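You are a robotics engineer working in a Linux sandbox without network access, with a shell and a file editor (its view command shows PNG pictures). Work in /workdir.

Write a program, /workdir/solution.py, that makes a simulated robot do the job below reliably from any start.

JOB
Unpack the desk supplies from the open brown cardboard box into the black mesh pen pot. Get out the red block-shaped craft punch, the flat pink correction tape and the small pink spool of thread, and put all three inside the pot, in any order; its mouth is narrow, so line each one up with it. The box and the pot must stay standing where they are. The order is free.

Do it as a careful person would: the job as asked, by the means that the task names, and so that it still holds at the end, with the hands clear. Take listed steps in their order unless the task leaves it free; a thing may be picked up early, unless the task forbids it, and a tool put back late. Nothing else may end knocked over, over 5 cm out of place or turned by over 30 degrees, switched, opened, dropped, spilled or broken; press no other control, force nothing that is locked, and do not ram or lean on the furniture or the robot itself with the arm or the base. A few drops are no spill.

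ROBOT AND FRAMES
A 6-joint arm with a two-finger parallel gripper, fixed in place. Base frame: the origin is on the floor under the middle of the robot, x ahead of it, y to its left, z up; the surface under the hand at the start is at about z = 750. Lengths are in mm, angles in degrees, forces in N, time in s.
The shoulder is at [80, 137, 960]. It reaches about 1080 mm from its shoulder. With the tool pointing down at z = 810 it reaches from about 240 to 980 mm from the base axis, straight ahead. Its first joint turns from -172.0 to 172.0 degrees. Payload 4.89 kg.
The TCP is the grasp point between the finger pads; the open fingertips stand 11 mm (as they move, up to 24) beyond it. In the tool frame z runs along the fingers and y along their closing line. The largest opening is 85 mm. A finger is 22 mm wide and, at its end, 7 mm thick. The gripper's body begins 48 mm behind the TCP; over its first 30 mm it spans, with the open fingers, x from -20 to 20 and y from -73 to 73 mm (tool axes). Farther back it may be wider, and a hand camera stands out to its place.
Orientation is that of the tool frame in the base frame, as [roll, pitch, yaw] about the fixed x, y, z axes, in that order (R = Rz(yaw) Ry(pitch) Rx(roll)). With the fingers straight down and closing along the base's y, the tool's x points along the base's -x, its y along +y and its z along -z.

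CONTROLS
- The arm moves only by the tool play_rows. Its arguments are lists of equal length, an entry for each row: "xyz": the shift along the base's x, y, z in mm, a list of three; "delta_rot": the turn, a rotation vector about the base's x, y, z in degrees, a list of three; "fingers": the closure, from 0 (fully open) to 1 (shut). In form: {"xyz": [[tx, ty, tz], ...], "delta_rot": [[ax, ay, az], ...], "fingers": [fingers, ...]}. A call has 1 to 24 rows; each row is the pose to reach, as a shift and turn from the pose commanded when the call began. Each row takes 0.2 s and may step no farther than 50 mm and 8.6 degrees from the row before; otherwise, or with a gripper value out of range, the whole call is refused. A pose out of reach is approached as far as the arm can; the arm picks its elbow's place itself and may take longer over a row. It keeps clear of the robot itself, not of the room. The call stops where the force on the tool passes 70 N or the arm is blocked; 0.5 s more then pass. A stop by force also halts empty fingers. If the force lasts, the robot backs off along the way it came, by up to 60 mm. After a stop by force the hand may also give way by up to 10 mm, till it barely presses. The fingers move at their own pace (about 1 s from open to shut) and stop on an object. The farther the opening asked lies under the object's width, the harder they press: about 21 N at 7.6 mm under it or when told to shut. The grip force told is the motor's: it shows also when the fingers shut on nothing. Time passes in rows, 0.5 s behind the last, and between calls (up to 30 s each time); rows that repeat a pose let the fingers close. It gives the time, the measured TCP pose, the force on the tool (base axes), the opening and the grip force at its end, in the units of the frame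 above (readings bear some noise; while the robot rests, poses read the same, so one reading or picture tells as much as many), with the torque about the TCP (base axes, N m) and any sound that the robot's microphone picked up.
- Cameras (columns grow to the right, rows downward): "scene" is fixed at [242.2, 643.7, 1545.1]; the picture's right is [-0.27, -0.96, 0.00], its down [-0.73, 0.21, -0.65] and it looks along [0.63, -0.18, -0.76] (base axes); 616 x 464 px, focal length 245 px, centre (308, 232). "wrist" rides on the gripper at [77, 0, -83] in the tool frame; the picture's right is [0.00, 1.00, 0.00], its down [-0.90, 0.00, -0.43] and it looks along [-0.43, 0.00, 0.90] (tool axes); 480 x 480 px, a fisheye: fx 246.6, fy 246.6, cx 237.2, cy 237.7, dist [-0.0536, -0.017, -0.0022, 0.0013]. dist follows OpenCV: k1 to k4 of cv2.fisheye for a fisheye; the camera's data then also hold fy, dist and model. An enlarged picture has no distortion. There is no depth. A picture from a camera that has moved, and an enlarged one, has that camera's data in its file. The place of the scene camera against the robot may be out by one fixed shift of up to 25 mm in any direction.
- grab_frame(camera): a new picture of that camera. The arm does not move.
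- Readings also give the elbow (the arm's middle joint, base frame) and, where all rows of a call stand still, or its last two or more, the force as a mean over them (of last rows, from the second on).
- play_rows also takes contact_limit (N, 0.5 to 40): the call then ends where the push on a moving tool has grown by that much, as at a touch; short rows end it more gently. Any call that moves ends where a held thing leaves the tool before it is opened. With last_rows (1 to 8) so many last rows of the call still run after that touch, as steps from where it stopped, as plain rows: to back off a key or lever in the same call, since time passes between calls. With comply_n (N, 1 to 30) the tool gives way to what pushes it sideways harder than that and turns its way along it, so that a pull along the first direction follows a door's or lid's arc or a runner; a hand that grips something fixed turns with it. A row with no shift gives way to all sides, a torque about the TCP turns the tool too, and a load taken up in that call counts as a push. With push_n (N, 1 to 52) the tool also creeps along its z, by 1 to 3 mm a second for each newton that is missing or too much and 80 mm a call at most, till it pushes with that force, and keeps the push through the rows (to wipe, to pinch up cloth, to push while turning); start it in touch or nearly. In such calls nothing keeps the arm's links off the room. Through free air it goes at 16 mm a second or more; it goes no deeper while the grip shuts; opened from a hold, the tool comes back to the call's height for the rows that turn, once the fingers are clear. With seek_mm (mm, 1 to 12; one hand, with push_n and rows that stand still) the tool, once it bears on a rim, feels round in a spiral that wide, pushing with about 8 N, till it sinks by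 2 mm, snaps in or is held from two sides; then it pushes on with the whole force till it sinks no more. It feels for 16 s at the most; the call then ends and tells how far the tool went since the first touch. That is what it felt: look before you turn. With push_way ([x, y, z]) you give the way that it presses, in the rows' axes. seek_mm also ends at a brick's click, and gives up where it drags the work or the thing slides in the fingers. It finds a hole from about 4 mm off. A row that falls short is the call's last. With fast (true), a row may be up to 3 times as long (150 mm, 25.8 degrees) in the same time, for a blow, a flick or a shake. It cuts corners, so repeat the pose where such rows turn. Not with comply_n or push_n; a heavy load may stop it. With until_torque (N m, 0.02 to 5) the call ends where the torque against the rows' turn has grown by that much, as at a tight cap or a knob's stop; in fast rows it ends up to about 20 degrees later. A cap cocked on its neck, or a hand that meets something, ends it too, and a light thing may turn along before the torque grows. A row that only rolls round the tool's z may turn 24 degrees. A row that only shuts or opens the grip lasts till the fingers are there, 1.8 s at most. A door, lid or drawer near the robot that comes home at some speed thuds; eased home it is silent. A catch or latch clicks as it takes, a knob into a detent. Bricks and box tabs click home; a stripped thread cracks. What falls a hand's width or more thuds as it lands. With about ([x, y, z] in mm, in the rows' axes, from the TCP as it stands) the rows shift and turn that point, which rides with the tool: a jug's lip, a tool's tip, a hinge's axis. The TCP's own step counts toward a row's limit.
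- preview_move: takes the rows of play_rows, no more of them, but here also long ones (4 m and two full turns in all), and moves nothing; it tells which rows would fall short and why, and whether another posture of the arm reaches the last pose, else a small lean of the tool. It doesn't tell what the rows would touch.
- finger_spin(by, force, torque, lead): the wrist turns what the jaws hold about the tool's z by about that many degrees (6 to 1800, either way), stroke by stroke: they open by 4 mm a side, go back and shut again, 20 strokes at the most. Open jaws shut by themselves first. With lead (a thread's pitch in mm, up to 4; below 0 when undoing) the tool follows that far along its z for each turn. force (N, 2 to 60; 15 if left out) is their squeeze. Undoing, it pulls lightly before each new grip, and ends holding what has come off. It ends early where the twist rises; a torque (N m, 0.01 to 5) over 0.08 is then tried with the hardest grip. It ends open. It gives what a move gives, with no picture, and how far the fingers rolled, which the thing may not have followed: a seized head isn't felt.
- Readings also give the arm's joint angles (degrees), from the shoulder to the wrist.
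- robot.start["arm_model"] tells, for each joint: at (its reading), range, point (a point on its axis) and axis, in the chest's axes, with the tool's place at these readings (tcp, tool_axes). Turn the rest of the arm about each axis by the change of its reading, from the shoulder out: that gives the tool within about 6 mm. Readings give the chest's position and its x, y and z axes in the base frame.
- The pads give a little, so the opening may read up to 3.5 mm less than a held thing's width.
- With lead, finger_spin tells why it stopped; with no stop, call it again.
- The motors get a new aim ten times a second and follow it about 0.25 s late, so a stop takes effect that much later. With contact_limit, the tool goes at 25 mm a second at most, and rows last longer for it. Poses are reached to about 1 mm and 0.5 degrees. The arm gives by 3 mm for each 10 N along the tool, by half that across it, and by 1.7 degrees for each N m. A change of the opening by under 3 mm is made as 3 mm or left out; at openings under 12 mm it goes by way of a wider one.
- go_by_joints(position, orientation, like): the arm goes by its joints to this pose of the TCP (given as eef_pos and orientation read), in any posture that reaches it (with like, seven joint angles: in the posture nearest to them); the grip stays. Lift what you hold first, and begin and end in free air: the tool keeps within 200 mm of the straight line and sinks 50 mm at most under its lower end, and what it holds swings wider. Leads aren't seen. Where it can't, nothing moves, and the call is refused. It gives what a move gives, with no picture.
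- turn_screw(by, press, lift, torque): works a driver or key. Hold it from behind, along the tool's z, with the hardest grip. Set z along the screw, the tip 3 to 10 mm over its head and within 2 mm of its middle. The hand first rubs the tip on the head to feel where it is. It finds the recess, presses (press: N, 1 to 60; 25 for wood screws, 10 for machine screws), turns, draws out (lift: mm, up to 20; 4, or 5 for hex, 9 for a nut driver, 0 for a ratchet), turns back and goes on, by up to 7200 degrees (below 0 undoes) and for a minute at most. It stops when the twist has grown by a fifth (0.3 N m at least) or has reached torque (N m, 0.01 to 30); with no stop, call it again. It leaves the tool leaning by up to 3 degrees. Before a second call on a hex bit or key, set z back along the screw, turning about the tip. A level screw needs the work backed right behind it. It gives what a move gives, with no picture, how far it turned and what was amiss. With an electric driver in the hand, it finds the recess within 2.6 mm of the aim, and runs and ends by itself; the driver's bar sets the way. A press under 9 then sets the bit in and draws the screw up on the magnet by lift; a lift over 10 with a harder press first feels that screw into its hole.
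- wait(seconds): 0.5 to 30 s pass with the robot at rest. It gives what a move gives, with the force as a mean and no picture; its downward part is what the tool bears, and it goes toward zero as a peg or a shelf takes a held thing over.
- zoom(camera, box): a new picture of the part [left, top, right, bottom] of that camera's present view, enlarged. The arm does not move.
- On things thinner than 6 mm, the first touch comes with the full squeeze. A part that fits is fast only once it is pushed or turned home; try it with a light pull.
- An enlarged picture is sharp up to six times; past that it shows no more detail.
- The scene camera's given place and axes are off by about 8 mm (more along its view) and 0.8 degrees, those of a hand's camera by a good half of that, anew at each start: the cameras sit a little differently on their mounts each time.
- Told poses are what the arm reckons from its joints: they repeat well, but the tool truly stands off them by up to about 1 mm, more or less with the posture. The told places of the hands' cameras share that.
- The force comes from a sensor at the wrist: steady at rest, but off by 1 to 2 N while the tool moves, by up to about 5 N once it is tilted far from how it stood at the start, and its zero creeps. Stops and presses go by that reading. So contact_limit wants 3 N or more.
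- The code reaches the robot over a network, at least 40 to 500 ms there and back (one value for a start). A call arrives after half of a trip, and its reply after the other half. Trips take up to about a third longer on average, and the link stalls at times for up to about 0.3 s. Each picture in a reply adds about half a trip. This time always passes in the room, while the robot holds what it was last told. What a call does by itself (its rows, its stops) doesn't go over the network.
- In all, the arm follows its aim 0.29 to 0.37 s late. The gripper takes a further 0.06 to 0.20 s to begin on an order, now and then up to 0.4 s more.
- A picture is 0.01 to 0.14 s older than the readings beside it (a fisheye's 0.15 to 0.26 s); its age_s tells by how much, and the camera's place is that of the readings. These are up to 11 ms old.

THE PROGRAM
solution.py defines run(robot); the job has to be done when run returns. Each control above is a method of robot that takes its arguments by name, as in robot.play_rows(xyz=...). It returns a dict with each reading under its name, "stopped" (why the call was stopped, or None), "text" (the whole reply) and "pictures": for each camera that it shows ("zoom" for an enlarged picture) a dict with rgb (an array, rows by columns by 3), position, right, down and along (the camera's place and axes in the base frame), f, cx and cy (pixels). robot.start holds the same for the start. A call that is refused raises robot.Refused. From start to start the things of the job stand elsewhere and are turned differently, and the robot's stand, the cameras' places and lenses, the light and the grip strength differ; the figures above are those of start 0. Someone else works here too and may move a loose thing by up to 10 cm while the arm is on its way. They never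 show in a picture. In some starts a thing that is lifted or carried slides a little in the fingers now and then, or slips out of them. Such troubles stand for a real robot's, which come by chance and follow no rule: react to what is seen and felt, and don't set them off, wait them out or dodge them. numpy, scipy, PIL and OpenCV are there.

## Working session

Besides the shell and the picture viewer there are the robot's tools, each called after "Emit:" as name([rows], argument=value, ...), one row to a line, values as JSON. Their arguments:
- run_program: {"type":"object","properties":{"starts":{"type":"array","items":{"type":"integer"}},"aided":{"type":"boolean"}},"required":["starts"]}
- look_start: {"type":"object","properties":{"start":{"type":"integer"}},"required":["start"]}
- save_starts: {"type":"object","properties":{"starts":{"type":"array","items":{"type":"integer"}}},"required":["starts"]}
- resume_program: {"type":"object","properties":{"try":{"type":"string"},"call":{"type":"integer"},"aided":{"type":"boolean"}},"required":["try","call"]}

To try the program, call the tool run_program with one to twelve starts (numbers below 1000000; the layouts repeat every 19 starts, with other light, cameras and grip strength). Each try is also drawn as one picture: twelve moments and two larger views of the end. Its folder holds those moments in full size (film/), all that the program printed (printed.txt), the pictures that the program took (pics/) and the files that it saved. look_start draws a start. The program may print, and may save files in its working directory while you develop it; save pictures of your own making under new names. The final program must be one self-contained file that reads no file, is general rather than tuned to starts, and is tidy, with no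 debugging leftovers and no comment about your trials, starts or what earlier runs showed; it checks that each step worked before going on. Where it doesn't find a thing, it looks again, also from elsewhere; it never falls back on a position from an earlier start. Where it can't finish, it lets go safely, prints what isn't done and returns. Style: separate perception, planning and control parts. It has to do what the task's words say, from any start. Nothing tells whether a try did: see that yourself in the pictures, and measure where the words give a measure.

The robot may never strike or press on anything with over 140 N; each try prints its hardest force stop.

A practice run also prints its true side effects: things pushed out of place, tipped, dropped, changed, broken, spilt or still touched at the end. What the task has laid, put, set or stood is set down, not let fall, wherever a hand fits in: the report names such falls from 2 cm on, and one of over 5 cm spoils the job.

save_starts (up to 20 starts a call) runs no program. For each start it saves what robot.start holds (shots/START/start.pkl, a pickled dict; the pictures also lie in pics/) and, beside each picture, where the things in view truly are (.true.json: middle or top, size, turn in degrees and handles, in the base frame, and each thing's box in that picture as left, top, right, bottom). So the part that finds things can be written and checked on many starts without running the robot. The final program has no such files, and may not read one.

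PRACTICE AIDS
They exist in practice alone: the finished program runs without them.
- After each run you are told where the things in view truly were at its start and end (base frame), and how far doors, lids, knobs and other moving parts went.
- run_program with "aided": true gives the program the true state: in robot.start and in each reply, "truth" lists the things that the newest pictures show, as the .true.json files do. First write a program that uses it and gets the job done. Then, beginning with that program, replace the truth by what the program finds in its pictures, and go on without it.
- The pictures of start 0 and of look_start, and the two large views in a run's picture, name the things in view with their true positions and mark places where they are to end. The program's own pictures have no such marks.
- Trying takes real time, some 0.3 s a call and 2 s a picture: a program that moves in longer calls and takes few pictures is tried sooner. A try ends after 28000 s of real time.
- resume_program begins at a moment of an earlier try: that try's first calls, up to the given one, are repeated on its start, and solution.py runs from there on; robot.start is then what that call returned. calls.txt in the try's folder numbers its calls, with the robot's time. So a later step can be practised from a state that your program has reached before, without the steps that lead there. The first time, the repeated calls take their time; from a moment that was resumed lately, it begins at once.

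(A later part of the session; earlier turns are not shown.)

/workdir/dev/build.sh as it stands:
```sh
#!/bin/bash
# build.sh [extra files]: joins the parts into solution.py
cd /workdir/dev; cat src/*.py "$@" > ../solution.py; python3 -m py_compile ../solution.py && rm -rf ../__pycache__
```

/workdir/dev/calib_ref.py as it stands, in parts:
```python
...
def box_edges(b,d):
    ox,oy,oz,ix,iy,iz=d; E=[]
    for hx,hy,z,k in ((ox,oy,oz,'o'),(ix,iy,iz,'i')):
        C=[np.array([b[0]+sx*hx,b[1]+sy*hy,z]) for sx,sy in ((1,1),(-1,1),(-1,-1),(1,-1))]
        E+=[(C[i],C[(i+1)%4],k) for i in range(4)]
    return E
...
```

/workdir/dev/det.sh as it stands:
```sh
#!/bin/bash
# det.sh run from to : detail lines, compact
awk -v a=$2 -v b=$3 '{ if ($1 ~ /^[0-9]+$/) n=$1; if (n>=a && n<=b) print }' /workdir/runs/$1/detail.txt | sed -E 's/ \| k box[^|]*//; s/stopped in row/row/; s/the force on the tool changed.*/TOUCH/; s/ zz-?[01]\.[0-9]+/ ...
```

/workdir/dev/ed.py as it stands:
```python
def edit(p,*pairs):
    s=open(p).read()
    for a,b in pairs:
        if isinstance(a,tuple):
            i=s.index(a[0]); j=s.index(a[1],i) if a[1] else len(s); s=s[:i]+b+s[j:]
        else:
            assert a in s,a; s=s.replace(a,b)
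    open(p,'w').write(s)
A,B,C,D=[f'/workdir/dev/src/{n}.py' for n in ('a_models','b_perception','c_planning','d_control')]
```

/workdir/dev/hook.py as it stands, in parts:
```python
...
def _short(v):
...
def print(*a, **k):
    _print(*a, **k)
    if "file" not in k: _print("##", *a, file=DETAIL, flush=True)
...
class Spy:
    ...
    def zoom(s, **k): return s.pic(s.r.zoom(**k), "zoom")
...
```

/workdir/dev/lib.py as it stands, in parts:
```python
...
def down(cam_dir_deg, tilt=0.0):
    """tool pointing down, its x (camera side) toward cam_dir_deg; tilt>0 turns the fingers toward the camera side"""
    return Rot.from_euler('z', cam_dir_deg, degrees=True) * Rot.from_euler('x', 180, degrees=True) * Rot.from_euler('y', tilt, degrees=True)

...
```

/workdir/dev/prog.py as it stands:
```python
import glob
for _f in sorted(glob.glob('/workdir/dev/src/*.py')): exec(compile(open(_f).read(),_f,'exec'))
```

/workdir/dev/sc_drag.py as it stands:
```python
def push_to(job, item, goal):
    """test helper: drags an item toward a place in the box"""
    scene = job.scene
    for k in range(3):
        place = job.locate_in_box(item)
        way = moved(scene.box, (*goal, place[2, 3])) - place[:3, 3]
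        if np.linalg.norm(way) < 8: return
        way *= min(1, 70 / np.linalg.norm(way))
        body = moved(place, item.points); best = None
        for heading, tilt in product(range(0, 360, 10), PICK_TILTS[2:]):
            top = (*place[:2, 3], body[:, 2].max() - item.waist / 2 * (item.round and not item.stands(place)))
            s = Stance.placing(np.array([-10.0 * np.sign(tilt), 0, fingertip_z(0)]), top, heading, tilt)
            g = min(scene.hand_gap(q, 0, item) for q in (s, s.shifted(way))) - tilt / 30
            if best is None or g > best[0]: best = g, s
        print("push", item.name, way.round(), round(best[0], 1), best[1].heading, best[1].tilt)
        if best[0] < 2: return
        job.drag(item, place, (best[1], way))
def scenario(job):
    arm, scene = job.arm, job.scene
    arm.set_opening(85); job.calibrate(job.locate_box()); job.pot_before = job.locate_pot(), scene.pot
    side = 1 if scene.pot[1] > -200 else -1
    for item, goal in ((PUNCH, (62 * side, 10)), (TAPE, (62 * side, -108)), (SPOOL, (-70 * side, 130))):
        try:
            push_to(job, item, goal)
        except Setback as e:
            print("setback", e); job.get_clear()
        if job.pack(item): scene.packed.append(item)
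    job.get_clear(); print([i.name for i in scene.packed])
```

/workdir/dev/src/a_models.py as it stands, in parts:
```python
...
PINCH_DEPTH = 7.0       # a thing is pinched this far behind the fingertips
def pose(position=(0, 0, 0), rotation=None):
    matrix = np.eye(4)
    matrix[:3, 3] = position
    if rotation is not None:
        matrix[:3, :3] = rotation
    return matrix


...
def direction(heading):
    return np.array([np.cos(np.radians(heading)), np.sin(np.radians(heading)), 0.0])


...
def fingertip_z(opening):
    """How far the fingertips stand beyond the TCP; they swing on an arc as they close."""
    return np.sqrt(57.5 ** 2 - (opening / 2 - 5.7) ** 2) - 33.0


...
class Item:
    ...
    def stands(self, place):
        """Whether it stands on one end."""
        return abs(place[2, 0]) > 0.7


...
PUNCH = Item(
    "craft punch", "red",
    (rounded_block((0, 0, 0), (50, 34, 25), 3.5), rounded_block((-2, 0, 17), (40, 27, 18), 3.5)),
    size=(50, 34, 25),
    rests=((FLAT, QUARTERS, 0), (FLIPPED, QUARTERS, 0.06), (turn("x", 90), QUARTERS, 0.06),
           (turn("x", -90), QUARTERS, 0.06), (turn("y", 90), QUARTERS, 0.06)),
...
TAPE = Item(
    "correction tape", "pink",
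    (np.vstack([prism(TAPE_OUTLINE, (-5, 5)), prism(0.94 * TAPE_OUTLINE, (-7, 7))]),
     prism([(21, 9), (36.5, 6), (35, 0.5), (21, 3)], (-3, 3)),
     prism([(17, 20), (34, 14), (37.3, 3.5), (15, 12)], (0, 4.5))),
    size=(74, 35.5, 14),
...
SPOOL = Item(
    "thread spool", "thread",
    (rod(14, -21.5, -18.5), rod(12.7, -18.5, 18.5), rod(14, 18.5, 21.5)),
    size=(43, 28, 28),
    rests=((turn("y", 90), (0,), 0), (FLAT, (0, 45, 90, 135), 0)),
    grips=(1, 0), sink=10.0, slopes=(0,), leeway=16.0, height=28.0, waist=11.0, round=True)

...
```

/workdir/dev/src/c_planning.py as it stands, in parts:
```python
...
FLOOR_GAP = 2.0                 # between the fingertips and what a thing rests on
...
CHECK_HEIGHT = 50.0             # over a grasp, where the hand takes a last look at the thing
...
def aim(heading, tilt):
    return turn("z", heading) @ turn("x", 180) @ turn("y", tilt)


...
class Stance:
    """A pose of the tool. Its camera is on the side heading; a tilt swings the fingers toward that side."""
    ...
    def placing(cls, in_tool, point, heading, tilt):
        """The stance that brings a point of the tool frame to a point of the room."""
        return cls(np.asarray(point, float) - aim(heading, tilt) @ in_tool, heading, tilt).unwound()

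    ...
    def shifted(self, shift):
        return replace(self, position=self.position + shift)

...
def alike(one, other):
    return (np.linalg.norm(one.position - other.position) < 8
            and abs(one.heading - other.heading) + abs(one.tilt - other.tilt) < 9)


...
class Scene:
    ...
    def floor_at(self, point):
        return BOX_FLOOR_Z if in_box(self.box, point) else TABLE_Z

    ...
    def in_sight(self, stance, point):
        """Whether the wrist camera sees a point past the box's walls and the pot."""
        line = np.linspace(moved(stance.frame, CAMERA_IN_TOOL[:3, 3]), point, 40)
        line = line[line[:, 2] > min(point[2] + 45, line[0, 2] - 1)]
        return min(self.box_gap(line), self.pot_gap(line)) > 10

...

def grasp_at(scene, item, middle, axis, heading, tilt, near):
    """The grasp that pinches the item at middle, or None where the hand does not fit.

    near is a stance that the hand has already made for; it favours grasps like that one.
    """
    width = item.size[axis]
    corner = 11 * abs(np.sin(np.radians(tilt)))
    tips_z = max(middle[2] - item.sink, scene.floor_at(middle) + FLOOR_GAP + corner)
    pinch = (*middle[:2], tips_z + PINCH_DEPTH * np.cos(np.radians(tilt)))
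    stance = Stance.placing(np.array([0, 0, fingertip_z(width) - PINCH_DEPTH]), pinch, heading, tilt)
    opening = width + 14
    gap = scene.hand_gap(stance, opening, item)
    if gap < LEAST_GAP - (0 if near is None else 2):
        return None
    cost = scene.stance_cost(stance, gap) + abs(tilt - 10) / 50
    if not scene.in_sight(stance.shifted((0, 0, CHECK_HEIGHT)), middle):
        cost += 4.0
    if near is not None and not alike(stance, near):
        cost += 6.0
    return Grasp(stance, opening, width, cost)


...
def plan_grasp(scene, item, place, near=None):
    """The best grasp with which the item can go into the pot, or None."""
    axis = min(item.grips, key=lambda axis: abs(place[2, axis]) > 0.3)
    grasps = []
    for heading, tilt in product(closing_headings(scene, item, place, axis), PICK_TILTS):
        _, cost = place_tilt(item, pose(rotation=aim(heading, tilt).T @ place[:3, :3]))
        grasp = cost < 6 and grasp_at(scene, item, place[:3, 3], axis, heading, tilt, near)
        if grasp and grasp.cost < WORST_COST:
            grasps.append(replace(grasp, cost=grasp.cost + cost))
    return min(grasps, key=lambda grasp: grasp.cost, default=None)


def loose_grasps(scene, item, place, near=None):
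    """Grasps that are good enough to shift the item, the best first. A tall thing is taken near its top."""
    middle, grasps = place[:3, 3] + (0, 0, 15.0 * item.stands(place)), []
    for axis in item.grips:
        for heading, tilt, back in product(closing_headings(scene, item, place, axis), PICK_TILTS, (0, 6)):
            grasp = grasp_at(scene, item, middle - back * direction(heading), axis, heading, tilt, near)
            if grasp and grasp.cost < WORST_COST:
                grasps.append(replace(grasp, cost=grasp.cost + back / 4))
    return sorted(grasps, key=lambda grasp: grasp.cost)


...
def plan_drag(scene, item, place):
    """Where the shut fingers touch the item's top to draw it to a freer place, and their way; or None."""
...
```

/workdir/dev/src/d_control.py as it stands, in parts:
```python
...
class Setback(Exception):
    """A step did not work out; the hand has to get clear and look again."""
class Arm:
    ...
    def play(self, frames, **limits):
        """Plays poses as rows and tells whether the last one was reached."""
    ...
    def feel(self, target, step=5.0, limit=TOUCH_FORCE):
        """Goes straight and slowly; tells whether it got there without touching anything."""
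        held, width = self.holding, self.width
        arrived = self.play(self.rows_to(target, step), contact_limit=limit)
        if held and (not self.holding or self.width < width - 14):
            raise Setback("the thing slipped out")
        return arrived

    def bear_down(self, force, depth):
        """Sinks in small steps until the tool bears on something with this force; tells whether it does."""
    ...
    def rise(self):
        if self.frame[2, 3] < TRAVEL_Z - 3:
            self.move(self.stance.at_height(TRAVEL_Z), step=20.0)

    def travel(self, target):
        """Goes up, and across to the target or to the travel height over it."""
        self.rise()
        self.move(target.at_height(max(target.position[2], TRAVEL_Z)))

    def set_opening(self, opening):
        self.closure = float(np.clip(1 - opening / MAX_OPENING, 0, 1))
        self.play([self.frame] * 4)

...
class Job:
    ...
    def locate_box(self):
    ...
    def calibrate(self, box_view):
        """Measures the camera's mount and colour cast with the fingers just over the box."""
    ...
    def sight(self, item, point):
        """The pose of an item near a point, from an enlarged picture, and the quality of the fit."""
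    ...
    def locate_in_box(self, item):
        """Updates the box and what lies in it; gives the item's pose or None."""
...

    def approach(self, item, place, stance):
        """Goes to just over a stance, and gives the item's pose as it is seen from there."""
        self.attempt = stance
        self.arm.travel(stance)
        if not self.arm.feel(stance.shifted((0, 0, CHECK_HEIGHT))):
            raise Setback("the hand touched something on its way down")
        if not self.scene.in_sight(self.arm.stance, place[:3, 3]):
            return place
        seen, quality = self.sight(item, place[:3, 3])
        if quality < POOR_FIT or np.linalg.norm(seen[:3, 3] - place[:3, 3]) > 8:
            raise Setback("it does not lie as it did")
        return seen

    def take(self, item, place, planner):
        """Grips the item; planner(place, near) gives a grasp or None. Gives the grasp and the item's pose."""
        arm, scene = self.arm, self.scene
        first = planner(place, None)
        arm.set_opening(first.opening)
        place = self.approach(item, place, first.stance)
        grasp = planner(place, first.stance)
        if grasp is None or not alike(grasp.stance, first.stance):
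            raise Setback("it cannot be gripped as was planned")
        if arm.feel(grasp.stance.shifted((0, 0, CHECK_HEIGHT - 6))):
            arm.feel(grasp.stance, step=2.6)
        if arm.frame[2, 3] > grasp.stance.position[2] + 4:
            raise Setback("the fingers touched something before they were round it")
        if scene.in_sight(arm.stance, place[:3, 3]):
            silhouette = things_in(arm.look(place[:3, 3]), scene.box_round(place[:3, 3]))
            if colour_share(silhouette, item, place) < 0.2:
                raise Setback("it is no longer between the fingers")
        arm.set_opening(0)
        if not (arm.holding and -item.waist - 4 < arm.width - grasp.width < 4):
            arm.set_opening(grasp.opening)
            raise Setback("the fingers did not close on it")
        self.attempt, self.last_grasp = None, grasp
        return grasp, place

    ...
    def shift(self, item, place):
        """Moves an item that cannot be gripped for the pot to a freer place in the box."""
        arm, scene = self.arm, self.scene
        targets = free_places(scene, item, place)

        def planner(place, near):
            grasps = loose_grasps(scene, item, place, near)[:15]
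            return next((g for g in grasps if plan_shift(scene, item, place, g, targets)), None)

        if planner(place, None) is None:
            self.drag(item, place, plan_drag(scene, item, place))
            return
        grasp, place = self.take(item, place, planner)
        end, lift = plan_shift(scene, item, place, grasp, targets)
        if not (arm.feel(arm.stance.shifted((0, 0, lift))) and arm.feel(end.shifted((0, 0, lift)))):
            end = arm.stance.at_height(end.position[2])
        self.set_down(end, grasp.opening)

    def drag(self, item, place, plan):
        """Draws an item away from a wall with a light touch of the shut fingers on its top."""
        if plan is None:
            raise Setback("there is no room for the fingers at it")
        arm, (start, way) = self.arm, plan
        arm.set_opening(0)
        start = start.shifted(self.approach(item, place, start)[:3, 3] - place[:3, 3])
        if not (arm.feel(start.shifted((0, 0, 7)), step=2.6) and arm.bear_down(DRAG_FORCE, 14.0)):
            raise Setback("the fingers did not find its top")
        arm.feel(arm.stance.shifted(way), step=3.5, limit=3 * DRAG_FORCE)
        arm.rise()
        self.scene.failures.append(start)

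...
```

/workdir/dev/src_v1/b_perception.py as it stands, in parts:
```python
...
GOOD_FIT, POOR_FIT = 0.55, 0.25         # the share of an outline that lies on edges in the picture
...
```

```bash
cd /workdir; dev/det.sh 012_start0 22 48 150 | sed -E 's/\| n pot.*//'| grep -v "find_item  tape\|find_item spool"; echo; dev/det.sh 012_start4 20 34 150 | sed -E 's/\| n pot.*//' | grep -v "find_item  tape\|find_item spool"; echo;  dev/det.sh 012_start4 90 152 150 | sed -E 's/punch \[[^|]*\|  tape \[[^|]*\| //; s/\| n pot.*//'
```

```text
22 PIC sight<locate_in_box f1183 punch [640, 200, 765] y-90 t0 |  tape [640, 110, 760] y-90 t0 | spool [640, 285, 774] y-90 t0 
    find_item punch -> (<[641.3, 200.0, 765.5] h-180 xz0.00>, 0.81)
## push craft punch [62.  8.  0.] 10.0 180.0 0
23 t40.9 drag/set_opening [670.2, 202.7, 979.5] w0.0 F[-0.1, 0.4, 0.2]  
25 t46.6 approach/feel [641.9, 199.9, 865.4] w0.0 F[0.1, 0.5, 0.6]  
26 PIC sight<approach f739 punch [640, 200, 765] y-90 t0 |  tape [640, 110, 760] y-90 t0 | spool [640, 285, 774] y-90 t0 
    find_item punch -> (<[641.1, 200.1, 765.5] h180 xz0.00>, 0.79)
27 t51.5 drag/feel [641.4, 200.2, 822.8] w0.0 F[-0.1, 0.3, 0.2]  
28 wait [-0.3, 0.4, 0.0]
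44 t77.5 drag/feel [702.4, 208.6, 814.1] w0.0 F[-0.8, -0.2, 3.9]  
47 PIC survey<locate_in_box f247 punch [701, 208, 765] y-91 t0 |  tape [640, 110, 760] y-90 t0 | spool [640, 285, 774] y-90 t0 
    find_item punch -> (<[702.2, 207.5, 765.5] h1 xz0.00>, 0.84)
48 PIC sight<locate_in_box f1243 punch [701, 208, 765] y-91 t0 |  tape [640, 110, 760] y-90 t0 | spool [640, 285, 774] y-90 t0 
    find_item punch -> (<[702.2, 208.1, 765.5] h179 xz0.00>, 0.82)

21 PIC survey<locate_in_box f247 punch [590, 200, 765] y-90 t0 |  tape [590, 110, 760] y-90 t0 | spool [590, 285, 774] y-90 t0 
    find_item punch -> (<[590.1, 199.0, 765.5] h-180 xz0.00>, 0.81)
22 PIC sight<locate_in_box f1179 punch [590, 200, 765] y-90 t0 |  tape [590, 110, 760] y-90 t0 | spool [590, 285, 774] y-90 t0 
    find_item punch -> (<[591.0, 200.0, 765.5] h-180 xz0.00>, 0.82)
## push craft punch [-62.  11.   0.] 10.0 180.0 0
23 t44.3 drag/set_opening [621.8, 203.4, 979.0] w0.0 F[-0.7, -0.8, -0.3]  
25 t50.2 approach/feel [590.7, 200.2, 866.0] w0.0 F[-0.4, 0.0, 1.2]  
26 PIC sight<approach f743 punch [590, 200, 765] y-90 t0 |  tape [590, 110, 760] y-90 t0 | spool [590, 285, 774] y-90 t0 
    find_item punch -> (<[590.8, 199.7, 765.5] h179 xz0.00>, 0.81)
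27 t55.3 drag/feel [591.0, 200.4, 822.7] w0.0 F[-0.6, 0.3, 1.2]  
28 wait [-0.6, 0.2, 1.0]
## setback the fingers did not find its top

90 t171.1 take/set_opening [587.9, 115.8, 780.5] w34.4 F[-0.4, 0.2, 0.6]  
93 PIC line_up<insert f420 spool [590, 285, 774] y-90 t0 
    find_held  tape -> (<[-1.7, -0.1, 20.4] h1 xz0.42>, 0.74)
    find_pot -> ([491.4, -283.2], 0.80)
    plan_insertion  tape -> I[S[490.1, -286.6, 836.2] h270 t-5 e895 i863]
95 t182.5 insert/feel [490.6, -286.2, 895.8] w34.4 F[0.5, 0.5, 0.3]  
96 t187.3 insert/feel [490.6, -286.2, 846.1] w34.4 F[0.0, 0.3, 0.5]  
97 t189.3 insert/feel [490.6, -286.2, 836.2] w34.4 F[0.0, 0.6, 0.5]  
98 PIC insert<pack f359 spool [590, 285, 774] y-90 t0 
    find_pot -> ([492.6, -279.6], 0.50)
99 t191.5 insert/set_opening [490.6, -286.2, 836.2] w39.2 F[-0.1, 0.5, 0.4]  
103 PIC over_pot<locate_pot f481 spool [590, 285, 774] y-90 t0 
    find_pot -> ([489.8, -283.6], 0.80)
    newly_in_pot  tape -> (1170, 0)
105 PIC survey<locate_in_box f247 spool [590, 285, 774] y-90 t0 
    find_item spool -> (<[590.3, 285.5, 774.5] h86 xz-1.00>, 0.62)
106 PIC sight<locate_in_box f1053 spool [590, 285, 774] y-90 t0 
    find_item spool -> (<[590.7, 285.4, 774.5] h71 xz-1.00>, 0.95)
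## push thread spool [59. 38.  0.] 4.7 50.0 32
107 t205.6 drag/set_opening [623.4, 200.9, 978.4] w0.0 F[0.4, 0.4, -1.1]  
109 t214.2 approach/feel [588.1, 282.1, 872.0] w0.0 F[0.7, 0.8, 1.2]  
110 PIC sight<approach f745 spool [590, 285, 774] y-90 t0 
    find_item spool -> (None, 0.00)
## setback it does not lie as it did
112 t219.4 get_clear/set_opening [587.9, 282.6, 935.6] w85.1 F[0.7, 1.6, 0.0]  
114 PIC survey<locate_in_box f247 spool [590, 285, 774] y-90 t0 
    find_item spool -> (<[589.7, 285.9, 774.5] h86 xz-1.00>, 0.61)
115 PIC sight<locate_in_box f1054 spool [590, 285, 774] y-90 t0 
    find_item spool -> (<[590.6, 285.7, 774.5] h73 xz-1.00>, 0.95)
    plan_grasp spool -> G[S[590.6, 273.7, 781.4] h90 t45 w28 c5.8]
    plan_grasp spool -> G[S[590.6, 273.7, 781.4] h90 t45 w28 c5.8]
116 t227.7 take/set_opening [624.1, 201.7, 978.9] w41.6 F[-0.1, 0.2, -0.5]  
118 t236.4 approach/feel [591.1, 273.9, 837.4] w41.6 F[1.5, 1.5, 0.3]  
119 t237.8 approach/feel [591.1, 273.8, 832.0] w41.6 F[1.8, 1.4, 0.0]  
120 PIC sight<approach f564 spool [590, 285, 774] y-90 t0 
    find_item spool -> (<[590.3, 283.3, 774.5] h114 xz-1.00>, 0.86)
    plan_grasp spool -> G[S[590.3, 271.4, 781.4] h90 t45 w28 c5.8]
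121 t239.9 take/feel [590.0, 272.2, 825.4] w41.6 F[0.9, 1.4, 0.6]  
122 t244.5 take/feel [589.8, 272.2, 781.0] w41.6 F[1.3, 1.4, 0.3]  
123 PIC take<pack f360 spool [590, 285, 774] y-90 t0 
124 t247.0 take/set_opening [590.4, 271.4, 783.8] w16.8 F[-0.5, 1.2, 6.8]  
125 t248.8 rise/move [589.8, 271.4, 889.7] w0.0 F[1.9, 1.6, -1.0] row 6: the held thing left the tool; the commande 
## The thread spool: row 6: the held thing left the tool; the commanded pose is now the measured one.
127 t253.5 get_clear/set_opening [590.2, 271.7, 936.3] w85.1 F[0.9, 1.8, -0.9]  
129 PIC survey<locate_in_box f247 spool [588, 329, 767] y1 t90 
    find_item spool -> (<[588.6, 330.6, 767.0] h89 xz0.00>, 0.55)
130 PIC sight<locate_in_box f985 spool [588, 329, 767] y1 t90 
    find_item spool -> (<[588.9, 330.1, 767.0] h91 xz0.00>, 0.82)
    plan_grasp spool -> G[S[589.0, 324.3, 781.2] h271 t-20 w28 c2.4]
    plan_grasp spool -> G[S[589.0, 324.3, 781.2] h271 t-20 w28 c2.4]
131 t260.5 take/set_opening [623.2, 200.3, 979.2] w41.9 F[-0.7, 0.5, -0.7]  
133 t269.2 approach/feel [589.6, 324.9, 836.6] w41.9 F[0.0, 0.9, 0.3]  
134 t270.6 approach/feel [589.6, 325.0, 831.4] w41.9 F[0.7, 0.6, 0.7]  
135 PIC sight<approach f566 spool [588, 329, 767] y1 t90 
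    find_item spool -> (<[588.4, 330.0, 767.0] h91 xz0.00>, 0.94)
    plan_grasp spool -> G[S[588.5, 324.2, 781.2] h271 t-20 w28 c2.3]
136 t272.6 take/feel [588.3, 324.5, 825.5] w41.9 F[0.8, 0.7, 0.6]  
137 t277.3 take/feel [588.4, 324.4, 782.2] w41.9 F[0.5, 0.5, 0.9]  
138 PIC take<pack f377 spool [588, 329, 767] y1 t90 
139 t280.0 take/set_opening [588.4, 324.4, 782.2] w16.3 F[0.6, 0.5, 0.8]  
142 PIC line_up<insert f398 spool [489, -219, 921] y48 t122 
    find_held spool -> (<[-0.6, -0.1, 16.8] h-180 xz0.31>, 0.87)
    find_pot -> ([489.7, -283.1], 0.81)
    plan_insertion spool -> I[S[489.7, -282.8, 845.8] h270 t-6 e889 i860]
144 t292.8 insert/feel [490.1, -282.5, 888.4] w16.3 F[0.0, 0.4, 1.1]  
145 t297.6 insert/feel [490.3, -282.7, 845.8] w16.3 F[0.5, 0.6, 0.3]  
146 PIC insert<pack f342 spool [490, -282, 830] y26 t104 
    find_pot -> ([489.0, -282.8], 0.64)
147 t300.0 insert/set_opening [490.3, -282.8, 845.8] w35.2 F[0.4, 0.2, 0.6]  
151 PIC over_pot<locate_pot f481 spool [490, -285, 819] y-1 t90 
    find_pot -> ([489.9, -283.2], 0.80)
    newly_in_pot spool -> (303, 0)
152 t308.9 get_clear/set_opening [489.9, -231.9, 938.3] w85.1 F[-0.2, -0.7, 0.5]  
## ['craft punch', 'correction tape', 'thread spool']
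## calls 152 t 308.9 real 362
```

```bash
cd /workdir; sed -n 26,56p runs/012_start4/calls.txt | tr '\n' ';'; echo; dev/det.sh 012_start4 34 56 150 | sed -E 's/\| n pot.*//' | grep -v "find_item  tape\|find_item spool"; dev/det.sh 012_start0 118 137 150 | sed -E 's/punch \[[^|]*\|  tape \[[^|]*\| //; s/\| n pot.*//'
```

```text
26 50.4 s zoom;27 55.3 s play_rows;28 56.6 s wait;29 58.0 s play_rows;30 59.5 s play_rows;31 60.9 s play_rows;32 62.3 s play_rows;33 63.8 s play_rows;34 65.2 s play_rows;35 66.6 s play_rows;36 68.1 s play_rows;37 69.5 s play_rows;38 71.0 s play_rows;39 72.4 s play_rows;40 73.8 s play_rows;41 75.3 s play_rows;42 76.7 s play_rows;43 78.2 s play_rows;44 79.6 s play_rows;45 81.0 s play_rows;46 82.5 s play_rows;47 83.9 s play_rows;48 85.3 s play_rows;49 88.0 s play_rows;50 90.8 s play_rows;51 92.4 s play_rows;52 92.6 s grab_frame;53 93.8 s zoom;54 96.5 s play_rows;55 98.3 s play_rows;56 103.3 s play_rows;
50 t90.8 get_clear/set_opening [590.9, 200.4, 935.8] w85.1 F[0.0, 0.1, -1.3]  
52 PIC survey<locate_in_box f247 punch [530, 178, 765] y-90 t0 |  tape [590, 110, 760] y-90 t0 | spool [590, 285, 774] y-90 t0 
    find_item punch -> (<[529.4, 177.0, 765.5] h180 xz0.00>, 0.65)
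53 PIC sight<locate_in_box f1018 punch [530, 178, 765] y-90 t0 |  tape [590, 110, 760] y-90 t0 | spool [590, 285, 774] y-90 t0 
    find_item punch -> (<[530.7, 178.3, 765.5] h-178 xz0.00>, 0.71)
    plan_grasp punch -> G[S[537.6, 178.5, 787.7] h182 t25 w34 c3.6]
    plan_grasp punch -> G[S[537.6, 178.5, 787.7] h182 t25 w34 c3.6]
54 t96.5 take/set_opening [623.6, 201.2, 979.3] w48.3 F[-0.9, 0.3, -0.7]  
56 t103.3 approach/feel [538.1, 178.0, 837.7] w48.3 F[0.7, 0.2, 0.4]  
118 t215.6 take/feel [640.6, 272.4, 825.7] w42.4 F[2.1, 0.5, 1.8]  
119 t220.1 take/feel [640.5, 272.6, 781.5] w42.4 F[1.3, 0.1, 2.3]  
120 PIC take<pack f363 spool [640, 285, 774] y-90 t0 
121 t222.3 take/set_opening [640.6, 272.2, 782.1] w22.4 F[1.5, -0.3, 3.9]  
125 PIC line_up<insert f380 spool [730, 1, 923] y91 t34 
    find_held spool -> (<[3.1, 0.2, 13.4] h180 xz0.70>, 0.99)
    find_pot -> ([729.0, -64.1], 0.82)
    plan_insertion spool -> I[S[729.0, -64.8, 847.2] h90 t-16 e890 i857]
128 t242.2 insert/feel [729.0, -64.7, 890.5] w22.4 F[-0.6, 0.7, -0.3]  
129 t246.9 insert/feel [729.2, -65.0, 847.4] w22.4 F[-0.6, 0.1, -0.2]  
130 PIC insert<pack f342 spool [729, -65, 833] y-89 t62 
    find_pot -> ([728.3, -65.7], 0.73)
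131 t249.1 insert/set_opening [729.2, -65.0, 847.4] w36.0 F[-0.7, 0.5, -0.3]  
136 PIC over_pot<locate_pot f476 spool [731, -59, 820] y0 t90 
    find_pot -> ([728.6, -64.4], 0.85)
    newly_in_pot spool -> (571, 0)
137 t262.6 get_clear/set_opening [729.3, -12.3, 938.4] w85.2 F[-0.6, 0.0, -0.7]  
## ['craft punch', 'correction tape', 'thread spool']
## calls 137 t 262.6 real 311
```

```bash
cd /workdir/dev; python3 - <<'E'
from ed import *
edit(C,
(('def grasp_at(scene','    opening = width + 14'),'''def pinch_point(scene, item, place, heading, tilt):
    """Where the pads should meet the item: a standing thing near its top, a lying one low down."""
    if item.stands(place):
        return place[:3, 3] + (0, 0, 14) + 6 * aim(heading, tilt)[:, 2]
    corner = 11 * abs(np.sin(np.radians(tilt)))
    tips_z = max(place[2, 3] - item.sink, scene.floor_at(place[:3, 3]) + FLOOR_GAP + corner)
    return np.array([*place[:2, 3], tips_z + PINCH_DEPTH * np.cos(np.radians(tilt))])


def grasp_at(scene, item, place, axis, heading, tilt, near):
    """The grasp across an axis of the item, or None where the hand does not fit.

    near is a stance that the hand has already made for; it favours grasps like that one.
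    """
    width, pinch = item.size[axis], pinch_point(scene, item, place, heading, tilt)
    stance = Stance.placing(np.array([0, 0, fingertip_z(width) - PINCH_DEPTH]), pinch, heading, tilt)
'''),
('CHECK_HEIGHT)), middle):','CHECK_HEIGHT)), place[:3, 3]):'),
('grasp_at(scene, item, place[:3, 3], axis, heading, tilt, near)','grasp_at(scene, item, place, axis, heading, tilt, near)'),
('''    """Grasps that are good enough to shift the item, the best first. A tall thing is taken near its top."""
    middle, grasps = place[:3, 3] + (0, 0, 15.0 * item.stands(place)), []
''','''    """Grasps that are good enough to shift the item, the best first."""
    grasps = []
'''),
('grasp_at(scene, item, middle - back * direction(heading), axis','grasp_at(scene, item, pose(-back * direction(heading)) @ place, axis'))
edit(A,('sink=10.0, slopes=(0,), leeway=16.0','sink=9.0, slopes=(0,), leeway=18.0'))
edit(D,
(('    def approach(self','    def take('),'''    def approach(self, stance, height):
        """Comes down to some height over a stance."""
        self.attempt = stance
        self.arm.travel(stance)
        if not self.arm.feel(stance.shifted((0, 0, height))):
            raise Setback("the hand touched something on its way down")

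'''),
('''        place = self.approach(item, place, first.stance)
        grasp = planner(place, first.stance)
        if grasp is None or not alike(grasp.stance, first.stance):
            raise Setback("it cannot be gripped as was planned")
''','''        self.approach(first.stance, CHECK_HEIGHT)
        grasp = first
        if scene.in_sight(arm.stance, place[:3, 3]):
            place, quality = self.sight(item, place[:3, 3])
            grasp = planner(place, first.stance) if quality > POOR_FIT else None
            if grasp is None or not alike(grasp.stance, first.stance):
                raise Setback("it does not lie as it did")
'''),
('''    def drag(self, item, place, plan):
        """Draws an item away from a wall with a light touch of the shut fingers on its top."""
        if plan is None:
            raise Setback("there is no room for the fingers at it")
        arm, (start, way) = self.arm, plan
        arm.set_opening(0)
        start = start.shifted(self.approach(item, place, start)[:3, 3] - place[:3, 3])
''','''    def drag(self, start, way):
        """Draws a thing away from a wall with a light touch of the shut fingers on its top."""
        arm = self.arm
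        arm.set_opening(0)
        self.approach(start, 30.0)
'''),
('''        if planner(place, None) is None:
            self.drag(item, place, plan_drag(scene, item, place))
            return
''','''        if planner(place, None) is None:
            plan = plan_drag(scene, item, place)
            if plan is None:
                raise Setback("there is no room for the fingers at it")
            self.drag(*plan)
            return
'''))
edit('sc_drag.py',('job.drag(item, place, (best[1], way))','job.drag(best[1], way)'),('range(3)','range(4)'),('70 / np','36 / np'),('((PUNCH, (62 * side, 10)), ','((PUNCH, (0, 0)), '))
E
./build.sh hook.py sc_drag.py; OMP_NUM_THREADS=1 timeout 560 python3 t_plan.py 4
```

```text
craft punch Grasp(stance=Stance(position=array([642.84413477, 200.        , 789.52354411]), heading=np.float64(180.0), tilt=10), opening=48, width=34, cost=0.4809027777777778)
    Insertion(stance=Stance(position=array([730.        , -64.34732771, 834.43214084]), heading=np.float64(270.0), tilt=7.0), entry_z=np.float64(891.7475634347644), inside_z=np.float64(867.1394711911089), opening=38.5)
correction tape Grasp(stance=Stance(position=array([637.32106225, 115.31118184, 780.69616209]), heading=np.float64(293.0), tilt=25), opening=49.5, width=35.5, cost=np.float64(1.1631676258647476))
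    Insertion(stance=Stance(position=array([730.        , -68.44747066, 836.81938098]), heading=np.float64(270.0), tilt=-6.0), entry_z=np.float64(896.6416782903602), inside_z=np.float64(864.2712866540369), opening=40.0)
thread spool Grasp(stance=Stance(position=array([640.        , 277.29408951, 796.20591049]), heading=np.float64(90.0), tilt=45), opening=42, width=28, cost=5.027160493827162)
    Insertion(stance=Stance(position=array([730.        , -57.78513718, 851.85828566]), heading=np.float64(90.0), tilt=-14.0), entry_z=np.float64(894.8582856632736), inside_z=np.float64(860.7846248428777), opening=36.0)
('correction tape', 'corner') {'drag drag take': 2, 'take': 1, 'drag take': 1}
('correction tape', 'fall') {'take': 3, 'shift take': 1}
('correction tape', 'move') {'drag take': 4}
('correction tape', 'table') {'drag take': 3, 'take': 1}
('craft punch', 'corner') {'drag take': 3, 'drag drag take': 1}
('craft punch', 'fall') {'take': 3, 'shift take': 1}
('craft punch', 'move') {'take': 2, 'drag take': 1, 'shift take': 1}
('craft punch', 'table') {'take': 2, 'shift take': 1, 'drag take': 1}
('thread spool', 'corner') {'roll shift take': 1, 'take': 1, 'roll take': 1, 'roll roll shift take': 1}
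('thread spool', 'fall') {'take': 2, 'roll roll take': 1, 'roll take': 1}
('thread spool', 'move') {'take': 4}
('thread spool', 'table') {'take': 4}
max time 3.9919371604919434
```

Emit:
run_program(starts=[0,18], aided=true)

```text
start 0: the program ran to its end; ended at 448 s after 246 calls; force stops 0; side effects: none; picture: runs/013_start0/film.png
truly, at the start (base frame, mm): correction tape middle [640.0, 110.0, 760.0], turned -90.0 degrees; pen pot middle [730.0, -64.0, 799.0], turned -145.0 degrees; craft punch middle [640.0, 200.0, 765.0], turned -90.0 degrees; thread spool middle [640.0, 285.0, 774.0], turned -90.0 degrees; sachets stock box middle [640.0, 200.0, 808.0], turned 0.0 degrees; punch button middle [638.0, 200.0, 785.0], slid to -0.0 (shut 0.0, open 6.0); bead bracelet middle [860.0, 76.0, 755.0], turned -90.0 degrees; reading sticker middle [868.0, 144.0, 750.0], turned -90.0 degrees; blossom note pack middle [867.0, 219.0, 751.0], turned -90.0 degrees; review notepad middle [879.0, -52.0, 752.0], turned -89.0 degrees; flower ruler middle [901.0, 24.0, 751.0], turned -89.0 degrees
truly, at the end (base frame, mm): correction tape middle [726.0, -63.0, 798.0], turned -112.0 degrees; pen pot middle [730.0, -64.0, 799.0], turned -145.0 degrees; craft punch middle [725.0, -64.0, 766.0], turned -23.0 degrees; thread spool middle [732.0, -64.0, 820.0], turned 0.0 degrees; punch button middle [724.0, -66.0, 785.0], slid to -0.0 (shut 0.0, open 6.0); bead bracelet middle [860.0, 76.0, 755.0], turned -90.0 degrees; review notepad middle [879.0, -52.0, 752.0], turned -89.0 degrees; flower ruler middle [901.0, 24.0, 751.0], turned -89.0 degrees; sachets stock box middle [640.0, 200.0, 808.0], turned 0.0 degrees; reading sticker middle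 [868.0, 144.0, 750.0], turned -90.0 degrees; bouquet sticker middle [926.0, 84.0, 750.0], turned -90.0 degrees; chilli sticker sheet middle [889.0, -170.0, 750.0], its own corners [[798.0, -110.0, 750.0], [801.0, -233.0, 751.0], [979.0, -230.0, 750.0], [977.0, -107.0, 750.0]], 100% lying open; dark rose sticker middle [979.0, -15.0, 750.0], turned -90.0 degrees; library card sticker middle [927.0, 139.0, 750.0], turned -90.0 degrees; cushion sticker middle [985.0, -62.0, 750.0], turned -90.0 degrees; blossom note pack middle [867.0, 219.0, 751.0], turned -90.0 degrees
truly, parts that move: punch button slides from 0 (shut) to 6 (open) mm: -0 at the start, -0 to -0 on the way, -0 at the end
push correction tape [ 34. -10.   0.] 9.4 310.0 18
push correction tape [28. -8.  0.] 8.7 320.0 39
setback the fingers did not find its top
push thread spool [-31.  19.   0.] 9.7 100.0 10
push thread spool [-29.  21.   0.] 8.5 130.0 45
push thread spool [-29.  21.   0.] 8.1 130.0 45
push thread spool [-29.  21.   0.] 7.7 130.0 45
['craft punch', 'correction tape', 'thread spool']
calls 246 t 448.0 real 508

start 18: the program ran to its end; ended at 503 s after 251 calls; force stops 0; side effects: none; picture: runs/013_start18/film.png
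truly, at the start (base frame, mm): correction tape middle [640.0, 110.0, 760.0], turned -90.0 degrees; pen pot middle [699.0, -342.0, 799.0], turned 170.0 degrees; craft punch middle [640.0, 200.0, 765.0], turned -90.0 degrees; thread spool middle [640.0, 285.0, 774.0], turned -90.0 degrees
truly, at the end (base frame, mm): correction tape middle [699.0, -341.0, 806.0], turned -114.0 degrees; pen pot middle [700.0, -342.0, 799.0], turned 169.0 degrees; craft punch middle [702.0, -342.0, 766.0], turned 3.0 degrees; thread spool middle [701.0, -353.0, 824.0], turned -170.0 degrees; eye patch sachet middle [870.0, -285.0, 754.0], turned -85.0 degrees; face mask sachet middle [879.0, -374.0, 751.0], turned -88.0 degrees; tube cap middle [921.0, -225.0, 764.0], turned 87.0 degrees; chilli sticker sheet middle [889.0, -170.0, 750.0], its own corners [[798.0, -110.0, 750.0], [801.0, -233.0, 751.0], [980.0, -230.0, 750.0], [977.0, -106.0, 750.0]], 100% lying open; hand cream tube middle [977.0, -228.0, 760.0], turned 87.0 degrees; lip mask sachet middle [992.0, -285.0, 752.0], turned -89.0 degrees; review notepad middle [879.0, -52.0, 752.0], turned -89.0 degrees; towel bear middle [1024.0, -397.0, 772.0]; shower steamer middle [1046.0, -325.0, 760.0], turned -90.0 degrees; cushion sticker middle [985.0, -62.0, 750.0], turned -90.0 degrees; index tab pack middle [1062.0, -174.0, 751.0], turned -91.0 degrees; organza sponge bag middle [1096.0, -249.0, 777.0], turned -90.0 degrees
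truly, parts that move: punch button slides from 0 (shut) to 6 (open) mm: -0 at the start, -0 to -0 on the way, -0 at the end
push correction tape [-34. -11.   0.] 9.4 230.0 18
setback the fingers did not find its top
push thread spool [31. 19.  0.] 9.7 60.0 10
push thread spool [29. 21.  0.] 5.3 50.0 39
push thread spool [29. 21.  0.] 7.2 50.0 39
push thread spool [29. 21.  0.] 6.9 50.0 39
['craft punch', 'correction tape', 'thread spool']
calls 251 t 502.8 real 581
```

```bash
cd /workdir; for s in 0 18; do echo "== $s"; dev/det.sh 013_start$s 46 260 140 | sed -E 's/punch \[[^|]*\| //; s/\| n pot.*//' | grep -E "^##|drag/feel|sight<locate|plan_drag|plan_shift|take/set_opening.*w[123][0-9]\.|wait|shift/|find_held|insert/feel" | grep -v "^ *plan_shift.*None"; done
```

```text
== 0
50 PIC sight<locate_in_box f1109  tape [640, 110, 760] y-90 t0 | spool [640, 285, 774] y-90 t0 
## push correction tape [ 34. -10.   0.] 9.4 310.0 18
55 t105.7 drag/feel [643.7, 108.0, 800.3] w0.0 F[-0.8, 0.8, 0.7]  
56 wait [-0.5, 1.0, -0.1]
69 t126.3 drag/feel [677.2, 97.4, 793.2] w0.0 F[-3.2, 1.1, 5.1]  
73 PIC sight<locate_in_box f1158  tape [673, 100, 760] y-90 t0 | spool [640, 285, 774] y-90 t0 
## push correction tape [28. -8.  0.] 8.7 320.0 39
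79 t151.5 drag/feel [669.9, 103.8, 799.1] w0.0 F[-1.0, 0.5, 0.2]  
80 wait [-1.6, 0.0, 0.5]
## setback the fingers did not find its top
106 PIC sight<locate_in_box f1235  tape [674, 186, 760] y-92 t0 | spool [640, 285, 774] y-90 t0 
115 t212.4 take/set_opening [671.7, 194.1, 781.2] w34.4 F[-1.6, 0.0, 0.1]  
    find_held  tape -> (<[-2.7, 0.3, 20.6] h1 xz0.53>, 0.91)
120 t222.1 insert/feel [729.7, -66.5, 896.9] w34.4 F[-0.1, 0.3, 0.0]  
121 t226.9 insert/feel [730.0, -66.7, 848.2] w34.4 F[0.2, 0.3, 0.3]  
122 t229.0 insert/feel [730.3, -66.8, 835.9] w34.4 F[0.7, 0.5, 0.0]  
131 PIC sight<locate_in_box f1055  tape [725, -63, 798] y-112 t0 | spool [640, 285, 774] y-90 t0 
## push thread spool [-31.  19.   0.] 9.7 100.0 10
135 t254.4 drag/feel [639.9, 291.2, 828.5] w0.0 F[0.8, 0.6, 0.4]  
136 wait [0.7, 0.0, 0.5]
150 t276.4 drag/feel [608.7, 309.8, 820.4] w0.0 F[0.1, 0.7, 2.7]  
154 PIC sight<locate_in_box f976  tape [725, -63, 798] y-112 t0 | spool [609, 301, 767] y-118 t90 
## push thread spool [-29.  21.   0.] 8.5 130.0 45
159 t296.7 drag/feel [616.3, 293.7, 807.3] w0.0 F[1.7, 0.3, 0.8]  
160 wait [1.1, -0.1, 1.1]
173 t316.0 drag/feel [603.7, 303.1, 801.4] w0.0 F[2.1, -0.9, 6.2] row 8: TOUCH
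177 PIC sight<locate_in_box f976  tape [725, -63, 798] y-112 t0 | spool [607, 301, 767] y-121 t90 
## push thread spool [-29.  21.   0.] 8.1 130.0 45
182 t335.9 drag/feel [614.1, 294.5, 806.3] w0.0 F[1.7, 0.6, 1.0]  
183 wait [1.6, 0.4, 1.0]
196 t355.3 drag/feel [602.8, 302.1, 800.2] w0.0 F[2.7, -0.2, 5.5] row 8: TOUCH
200 PIC sight<locate_in_box f958  tape [725, -63, 798] y-112 t0 | spool [606, 302, 767] y-122 t90 
## push thread spool [-29.  21.   0.] 7.7 130.0 45
205 t375.1 drag/feel [613.2, 294.6, 807.0] w0.0 F[1.8, 0.2, 1.0]  
206 wait [1.8, -0.1, 1.4]
220 t395.9 drag/feel [598.8, 304.7, 801.5] w0.0 F[0.8, 0.0, 0.5] row 8: TOUCH
224 PIC sight<locate_in_box f966  tape [725, -63, 798] y-112 t0 | spool [602, 303, 767] y-125 t90 
233 t421.0 take/set_opening [610.3, 298.0, 782.1] w16.4 F[-0.2, 1.2, 2.8]  
    find_held spool -> (<[-2.1, 0.2, 15.9] h-0 xz0.53>, 0.82)
238 t433.0 insert/feel [731.0, -64.9, 891.1] w16.4 F[0.0, 0.6, -0.5]  
239 t437.7 insert/feel [730.7, -64.9, 848.3] w16.4 F[0.3, 0.4, -0.1]  
## ['craft punch', 'correction tape', 'thread spool']
## calls 246 t 448.0 real 508
== 18
50 PIC sight<locate_in_box f1084  tape [640, 110, 760] y-90 t0 | spool [640, 285, 774] y-90 t0 
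## push correction tape [-34. -11.   0.] 9.4 230.0 18
55 t112.5 drag/feel [641.2, 108.7, 800.3] w0.0 F[-0.8, 0.3, 1.4]  
56 wait [-0.8, 0.4, 1.5]
## setback the fingers did not find its top
81 PIC sight<locate_in_box f1219  tape [682, 166, 760] y-93 t0 | spool [640, 285, 774] y-90 t0 
    plan_drag  tape -> (S[688.7, 169.2, 792.6] h30 t10, [-39.3, 22.0, 0.0])
87 t172.6 drag/feel [689.0, 169.3, 800.1] w0.0 F[-0.5, -0.4, 0.7]  
88 wait [-0.5, -0.4, 0.6]
102 t196.3 drag/feel [649.7, 191.1, 792.5] w0.0 F[1.2, -1.2, 3.8]  
107 PIC sight<locate_in_box f1176  tape [642, 188, 760] y-93 t0 | spool [640, 285, 774] y-90 t0 
116 t228.6 take/set_opening [639.6, 193.4, 780.9] w34.6 F[0.6, 0.7, 1.4]  
    find_held  tape -> (<[-1.7, -0.3, 20.3] h3 xz0.44>, 0.84)
121 t240.8 insert/feel [700.0, -345.0, 896.1] w34.6 F[0.0, -0.6, 0.3]  
122 t245.6 insert/feel [700.2, -345.3, 846.1] w34.6 F[-0.1, -0.4, 0.3]  
123 t247.6 insert/feel [700.5, -345.8, 836.6] w34.6 F[0.1, -0.1, -0.2]  
132 PIC sight<locate_in_box f1058  tape [699, -341, 806] y-114 t19 | spool [640, 285, 774] y-90 t0 
## push thread spool [31. 19.  0.] 9.7 60.0 10
136 t276.2 drag/feel [643.0, 292.0, 828.8] w0.0 F[-1.0, -0.6, -0.1]  
137 wait [-0.9, -0.8, -0.3]
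151 t299.4 drag/feel [673.0, 311.5, 819.6] w0.0 F[-0.8, -1.6, -0.2]  
155 PIC sight<locate_in_box f1113  tape [699, -341, 806] y-114 t19 | spool [672, 301, 767] y-60 t90 
## push thread spool [29. 21.  0.] 5.3 50.0 39
160 t323.6 drag/feel [666.7, 297.2, 807.6] w0.0 F[0.1, 0.0, -1.3]  
161 wait [-0.1, 0.1, -1.1]
175 t346.9 drag/feel [695.3, 317.8, 799.4] w0.0 F[-0.4, -1.2, 2.2]  
179 PIC sight<locate_in_box f1118  tape [699, -341, 806] y-114 t19 | spool [670, 300, 767] y-55 t90 
## push thread spool [29. 21.  0.] 7.2 50.0 39
184 t371.2 drag/feel [665.3, 296.3, 808.4] w0.0 F[0.4, -0.2, -0.9]  
185 wait [0.5, -0.1, -0.9]
199 t392.6 drag/feel [669.2, 299.6, 800.9] w0.0 F[1.6, 0.6, 2.0] row 4: TOUCH
203 PIC sight<locate_in_box f1110  tape [699, -341, 806] y-114 t19 | spool [674, 303, 767] y-55 t90 
## push thread spool [29. 21.  0.] 6.9 50.0 39
208 t417.0 drag/feel [668.5, 299.1, 807.9] w0.0 F[0.5, -0.9, -0.4]  
209 wait [0.7, -0.9, -0.4]
223 t438.4 drag/feel [673.3, 301.4, 800.7] w0.0 F[2.4, 0.7, 2.3] row 4: TOUCH
227 PIC sight<locate_in_box f1115  tape [699, -341, 806] y-114 t19 | spool [679, 306, 767] y-55 t90 
237 t470.6 take/set_opening [673.4, 302.0, 781.1] w16.6 F[0.0, -0.8, -0.7]  
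    find_held spool -> (<[-0.4, 0.7, 15.1] h180 xz-0.41>, 0.71)
243 t487.2 insert/feel [701.0, -342.9, 887.8] w16.6 F[-0.5, -1.1, -0.3]  
244 t492.0 insert/feel [700.7, -342.5, 845.3] w16.6 F[0.0, -1.4, 0.5]  
## ['craft punch', 'correction tape', 'thread spool']
## calls 251 t 502.8 real 581
```

```bash
cd /workdir/dev; cat > sc_roll.py <<'E'
def scenario(job):
    arm, scene = job.arm, job.scene
    arm.set_opening(85); job.calibrate(job.locate_box()); scene.pot = np.array([613., -186]); scene.packed = [PUNCH, TAPE]
    for k in range(2):
        place = job.locate_in_box(SPOOL)
        start, way = plan_drag(scene, SPOOL, place)
        print("plan", _short(start), way.round(), _short(place))
        arm.set_opening(0); job.approach(start, 30.0)
        arm.feel(start.shifted((0, 0, 7)), step=2.6); print(arm.bear_down(3.0, 14.0), arm.reading["eef_pos"], arm.reading["contact_force"])
        n = int(np.linalg.norm(way) / 4)
        for i in range(n):
            arm.play([arm.stance.shifted(way / n).frame] * 3)
            r = arm.reading
            o = arm.robot.zoom(camera="wrist", box=[140, 200, 340, 400]) if i % 2 == 0 else None
            T = {t["name"]: t for t in o["truth"]} if o else {}
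            t = T.get("thread spool")
            print(i, r["eef_pos"], r["contact_force"], t and (t["centre"], t["yaw"], t["tilt"]))
            if np.linalg.norm(r["contact_force"]) > 22: break
        arm.rise()
    job.locate_in_box(SPOOL)
E
./build.sh hook.py sc_roll.py
```

```text
(no output)
```

Emit:
resume_program(try="011_start16", call=98, aided=true)

```text
start 16: the program ran to its end; ended at 365 s after 110 calls; force stops 0; side effects: none; picture: runs/014_start16/film.png
truly, at the start (base frame, mm): correction tape middle [690.0, 110.0, 760.0], turned -90.0 degrees; pen pot middle [615.0, -186.0, 799.0], turned -16.0 degrees; craft punch middle [690.0, 200.0, 765.0], turned -90.0 degrees; thread spool middle [690.0, 285.0, 774.0], turned -90.0 degrees
truly, at the end (base frame, mm): correction tape middle [607.0, -185.0, 798.0], turned -105.0 degrees; pen pot middle [613.0, -186.0, 799.0], turned -16.0 degrees; craft punch middle [610.0, -188.0, 766.0], turned -15.0 degrees; thread spool middle [628.0, 83.0, 767.0], turned 85.0 degrees; sachets stock box middle [690.0, 200.0, 808.0], turned 0.0 degrees; blossom note pack middle [917.0, 219.0, 751.0], turned -90.0 degrees; reading sticker middle [918.0, 144.0, 750.0], turned -90.0 degrees; torn sticker middle [895.0, 322.0, 750.0], turned -78.0 degrees; bead bracelet middle [910.0, 76.0, 755.0], turned -90.0 degrees; coffee sticker middle [977.0, 220.0, 751.0], turned -90.0 degrees; library card sticker middle [977.0, 139.0, 750.0], turned -90.0 degrees; box lid middle [935.0, 445.0, 847.0], turned -90.0 degrees; bouquet sticker middle [976.0, 84.0, 750.0], turned -90.0 degrees; flower ruler middle [951.0, 24.0, 751.0], turned -89.0 degrees; gift box middle [935.0, 445.0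, 798.0], turned -90.0 degrees; love sticker middle [1028.0, 218.0, 750.0], turned -90.0 degrees
truly, parts that move: punch button slides from 0 (shut) to 6 (open) mm: -0 at the start, -0 to -0 on the way, -0 at the end
plan S[633.9, 84.0, 799.7] h230 t45 [39. 52.  0.] <[624.2, 72.5, 767.0] h-167 xz0.00 zz1.00>
True [634.4, 84.5, 799.1] [-0.1, 0.1, 6.7]
0 [635.8, 87.9, 799.8] [-3.5, -0.2, 9.3] ([624.0, 75.0, 769.0], 96.0, 85)
1 [637.9, 92.2, 800.3] [-2.8, 1.8, 11.4] None
2 [640.7, 94.4, 799.1] [-0.9, 0.8, 8.0] ([626.0, 79.0, 770.0], 91.0, 82)
3 [643.7, 97.6, 797.0] [0.8, 0.2, 0.7] None
4 [646.1, 100.8, 797.3] [1.0, -0.1, 0.2] ([628.0, 83.0, 767.0], 85.0, 90)
5 [648.2, 104.2, 797.2] [1.5, -0.6, 0.5] None
6 [651.3, 107.1, 797.4] [1.5, -0.2, 0.4] ([628.0, 83.0, 767.0], 85.0, 90)
7 [653.1, 110.6, 797.4] [1.1, 0.1, 0.3] None
8 [656.0, 113.7, 797.8] [0.8, -0.4, 0.1] ([628.0, 83.0, 767.0], 85.0, 90)
9 [658.1, 117.2, 797.6] [0.8, 0.4, 0.3] None
10 [660.4, 120.5, 797.5] [0.7, -0.4, 0.9] ([628.0, 83.0, 767.0], 85.0, 90)
11 [663.2, 123.7, 797.7] [0.6, 0.0, 0.4] None
12 [665.3, 127.1, 797.8] [1.2, -0.2, 1.5] ([628.0, 83.0, 767.0], 85.0, 90)
13 [667.4, 130.5, 797.7] [0.8, -0.3, 0.9] None
14 [670.3, 133.9, 797.4] [0.8, 0.3, 0.7] ([628.0, 83.0, 767.0], 85.0, 90)
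15 [672.4, 136.9, 797.3] [1.1, -0.2, 1.0] None
plan S[635.3, 91.6, 799.7] h230 t45 [37. 53.  0.] <[628.8, 83.9, 767.0] h175 xz0.00 zz1.00>
True [635.7, 91.9, 799.0] [1.0, -0.3, 4.0]
0 [638.2, 94.9, 798.3] [1.7, -0.1, 0.8] ([628.0, 83.0, 767.0], 85.0, 90)
1 [639.9, 98.4, 798.4] [1.0, 0.0, 0.1] None
2 [642.8, 101.6, 798.5] [0.6, 0.0, 0.3] ([628.0, 83.0, 767.0], 85.0, 90)
3 [645.0, 104.9, 798.4] [1.0, 0.0, 0.5] None
4 [647.1, 108.4, 798.3] [1.4, 0.3, 0.4] ([628.0, 83.0, 767.0], 85.0, 90)
5 [649.3, 112.1, 798.6] [1.6, 0.1, 0.4] None
6 [651.9, 114.7, 798.7] [1.1, -0.1, 0.8] ([628.0, 83.0, 767.0], 85.0, 90)
7 [653.9, 118.1, 799.0] [1.6, 0.1, 0.6] None
8 [655.9, 121.7, 798.8] [0.9, -0.1, 0.8] ([628.0, 83.0, 767.0], 85.0, 90)
9 [658.7, 124.7, 798.6] [1.1, 0.0, 0.4] None
10 [660.9, 128.1, 798.8] [0.9, 0.1, 0.2] ([628.0, 83.0, 767.0], 85.0, 90)
11 [662.9, 131.5, 798.7] [1.3, -0.3, 0.4] None
12 [665.8, 134.3, 799.0] [1.3, 0.4, 0.0] ([628.0, 83.0, 767.0], 85.0, 90)
13 [668.0, 137.9, 798.6] [0.4, 0.2, 0.1] None
14 [669.7, 141.7, 798.7] [1.1, 0.1, 0.3] ([628.0, 83.0, 767.0], 85.0, 90)
15 [672.9, 144.6, 798.8] [1.0, 0.2, 0.5] None
calls 110 t 364.1 real 159
```

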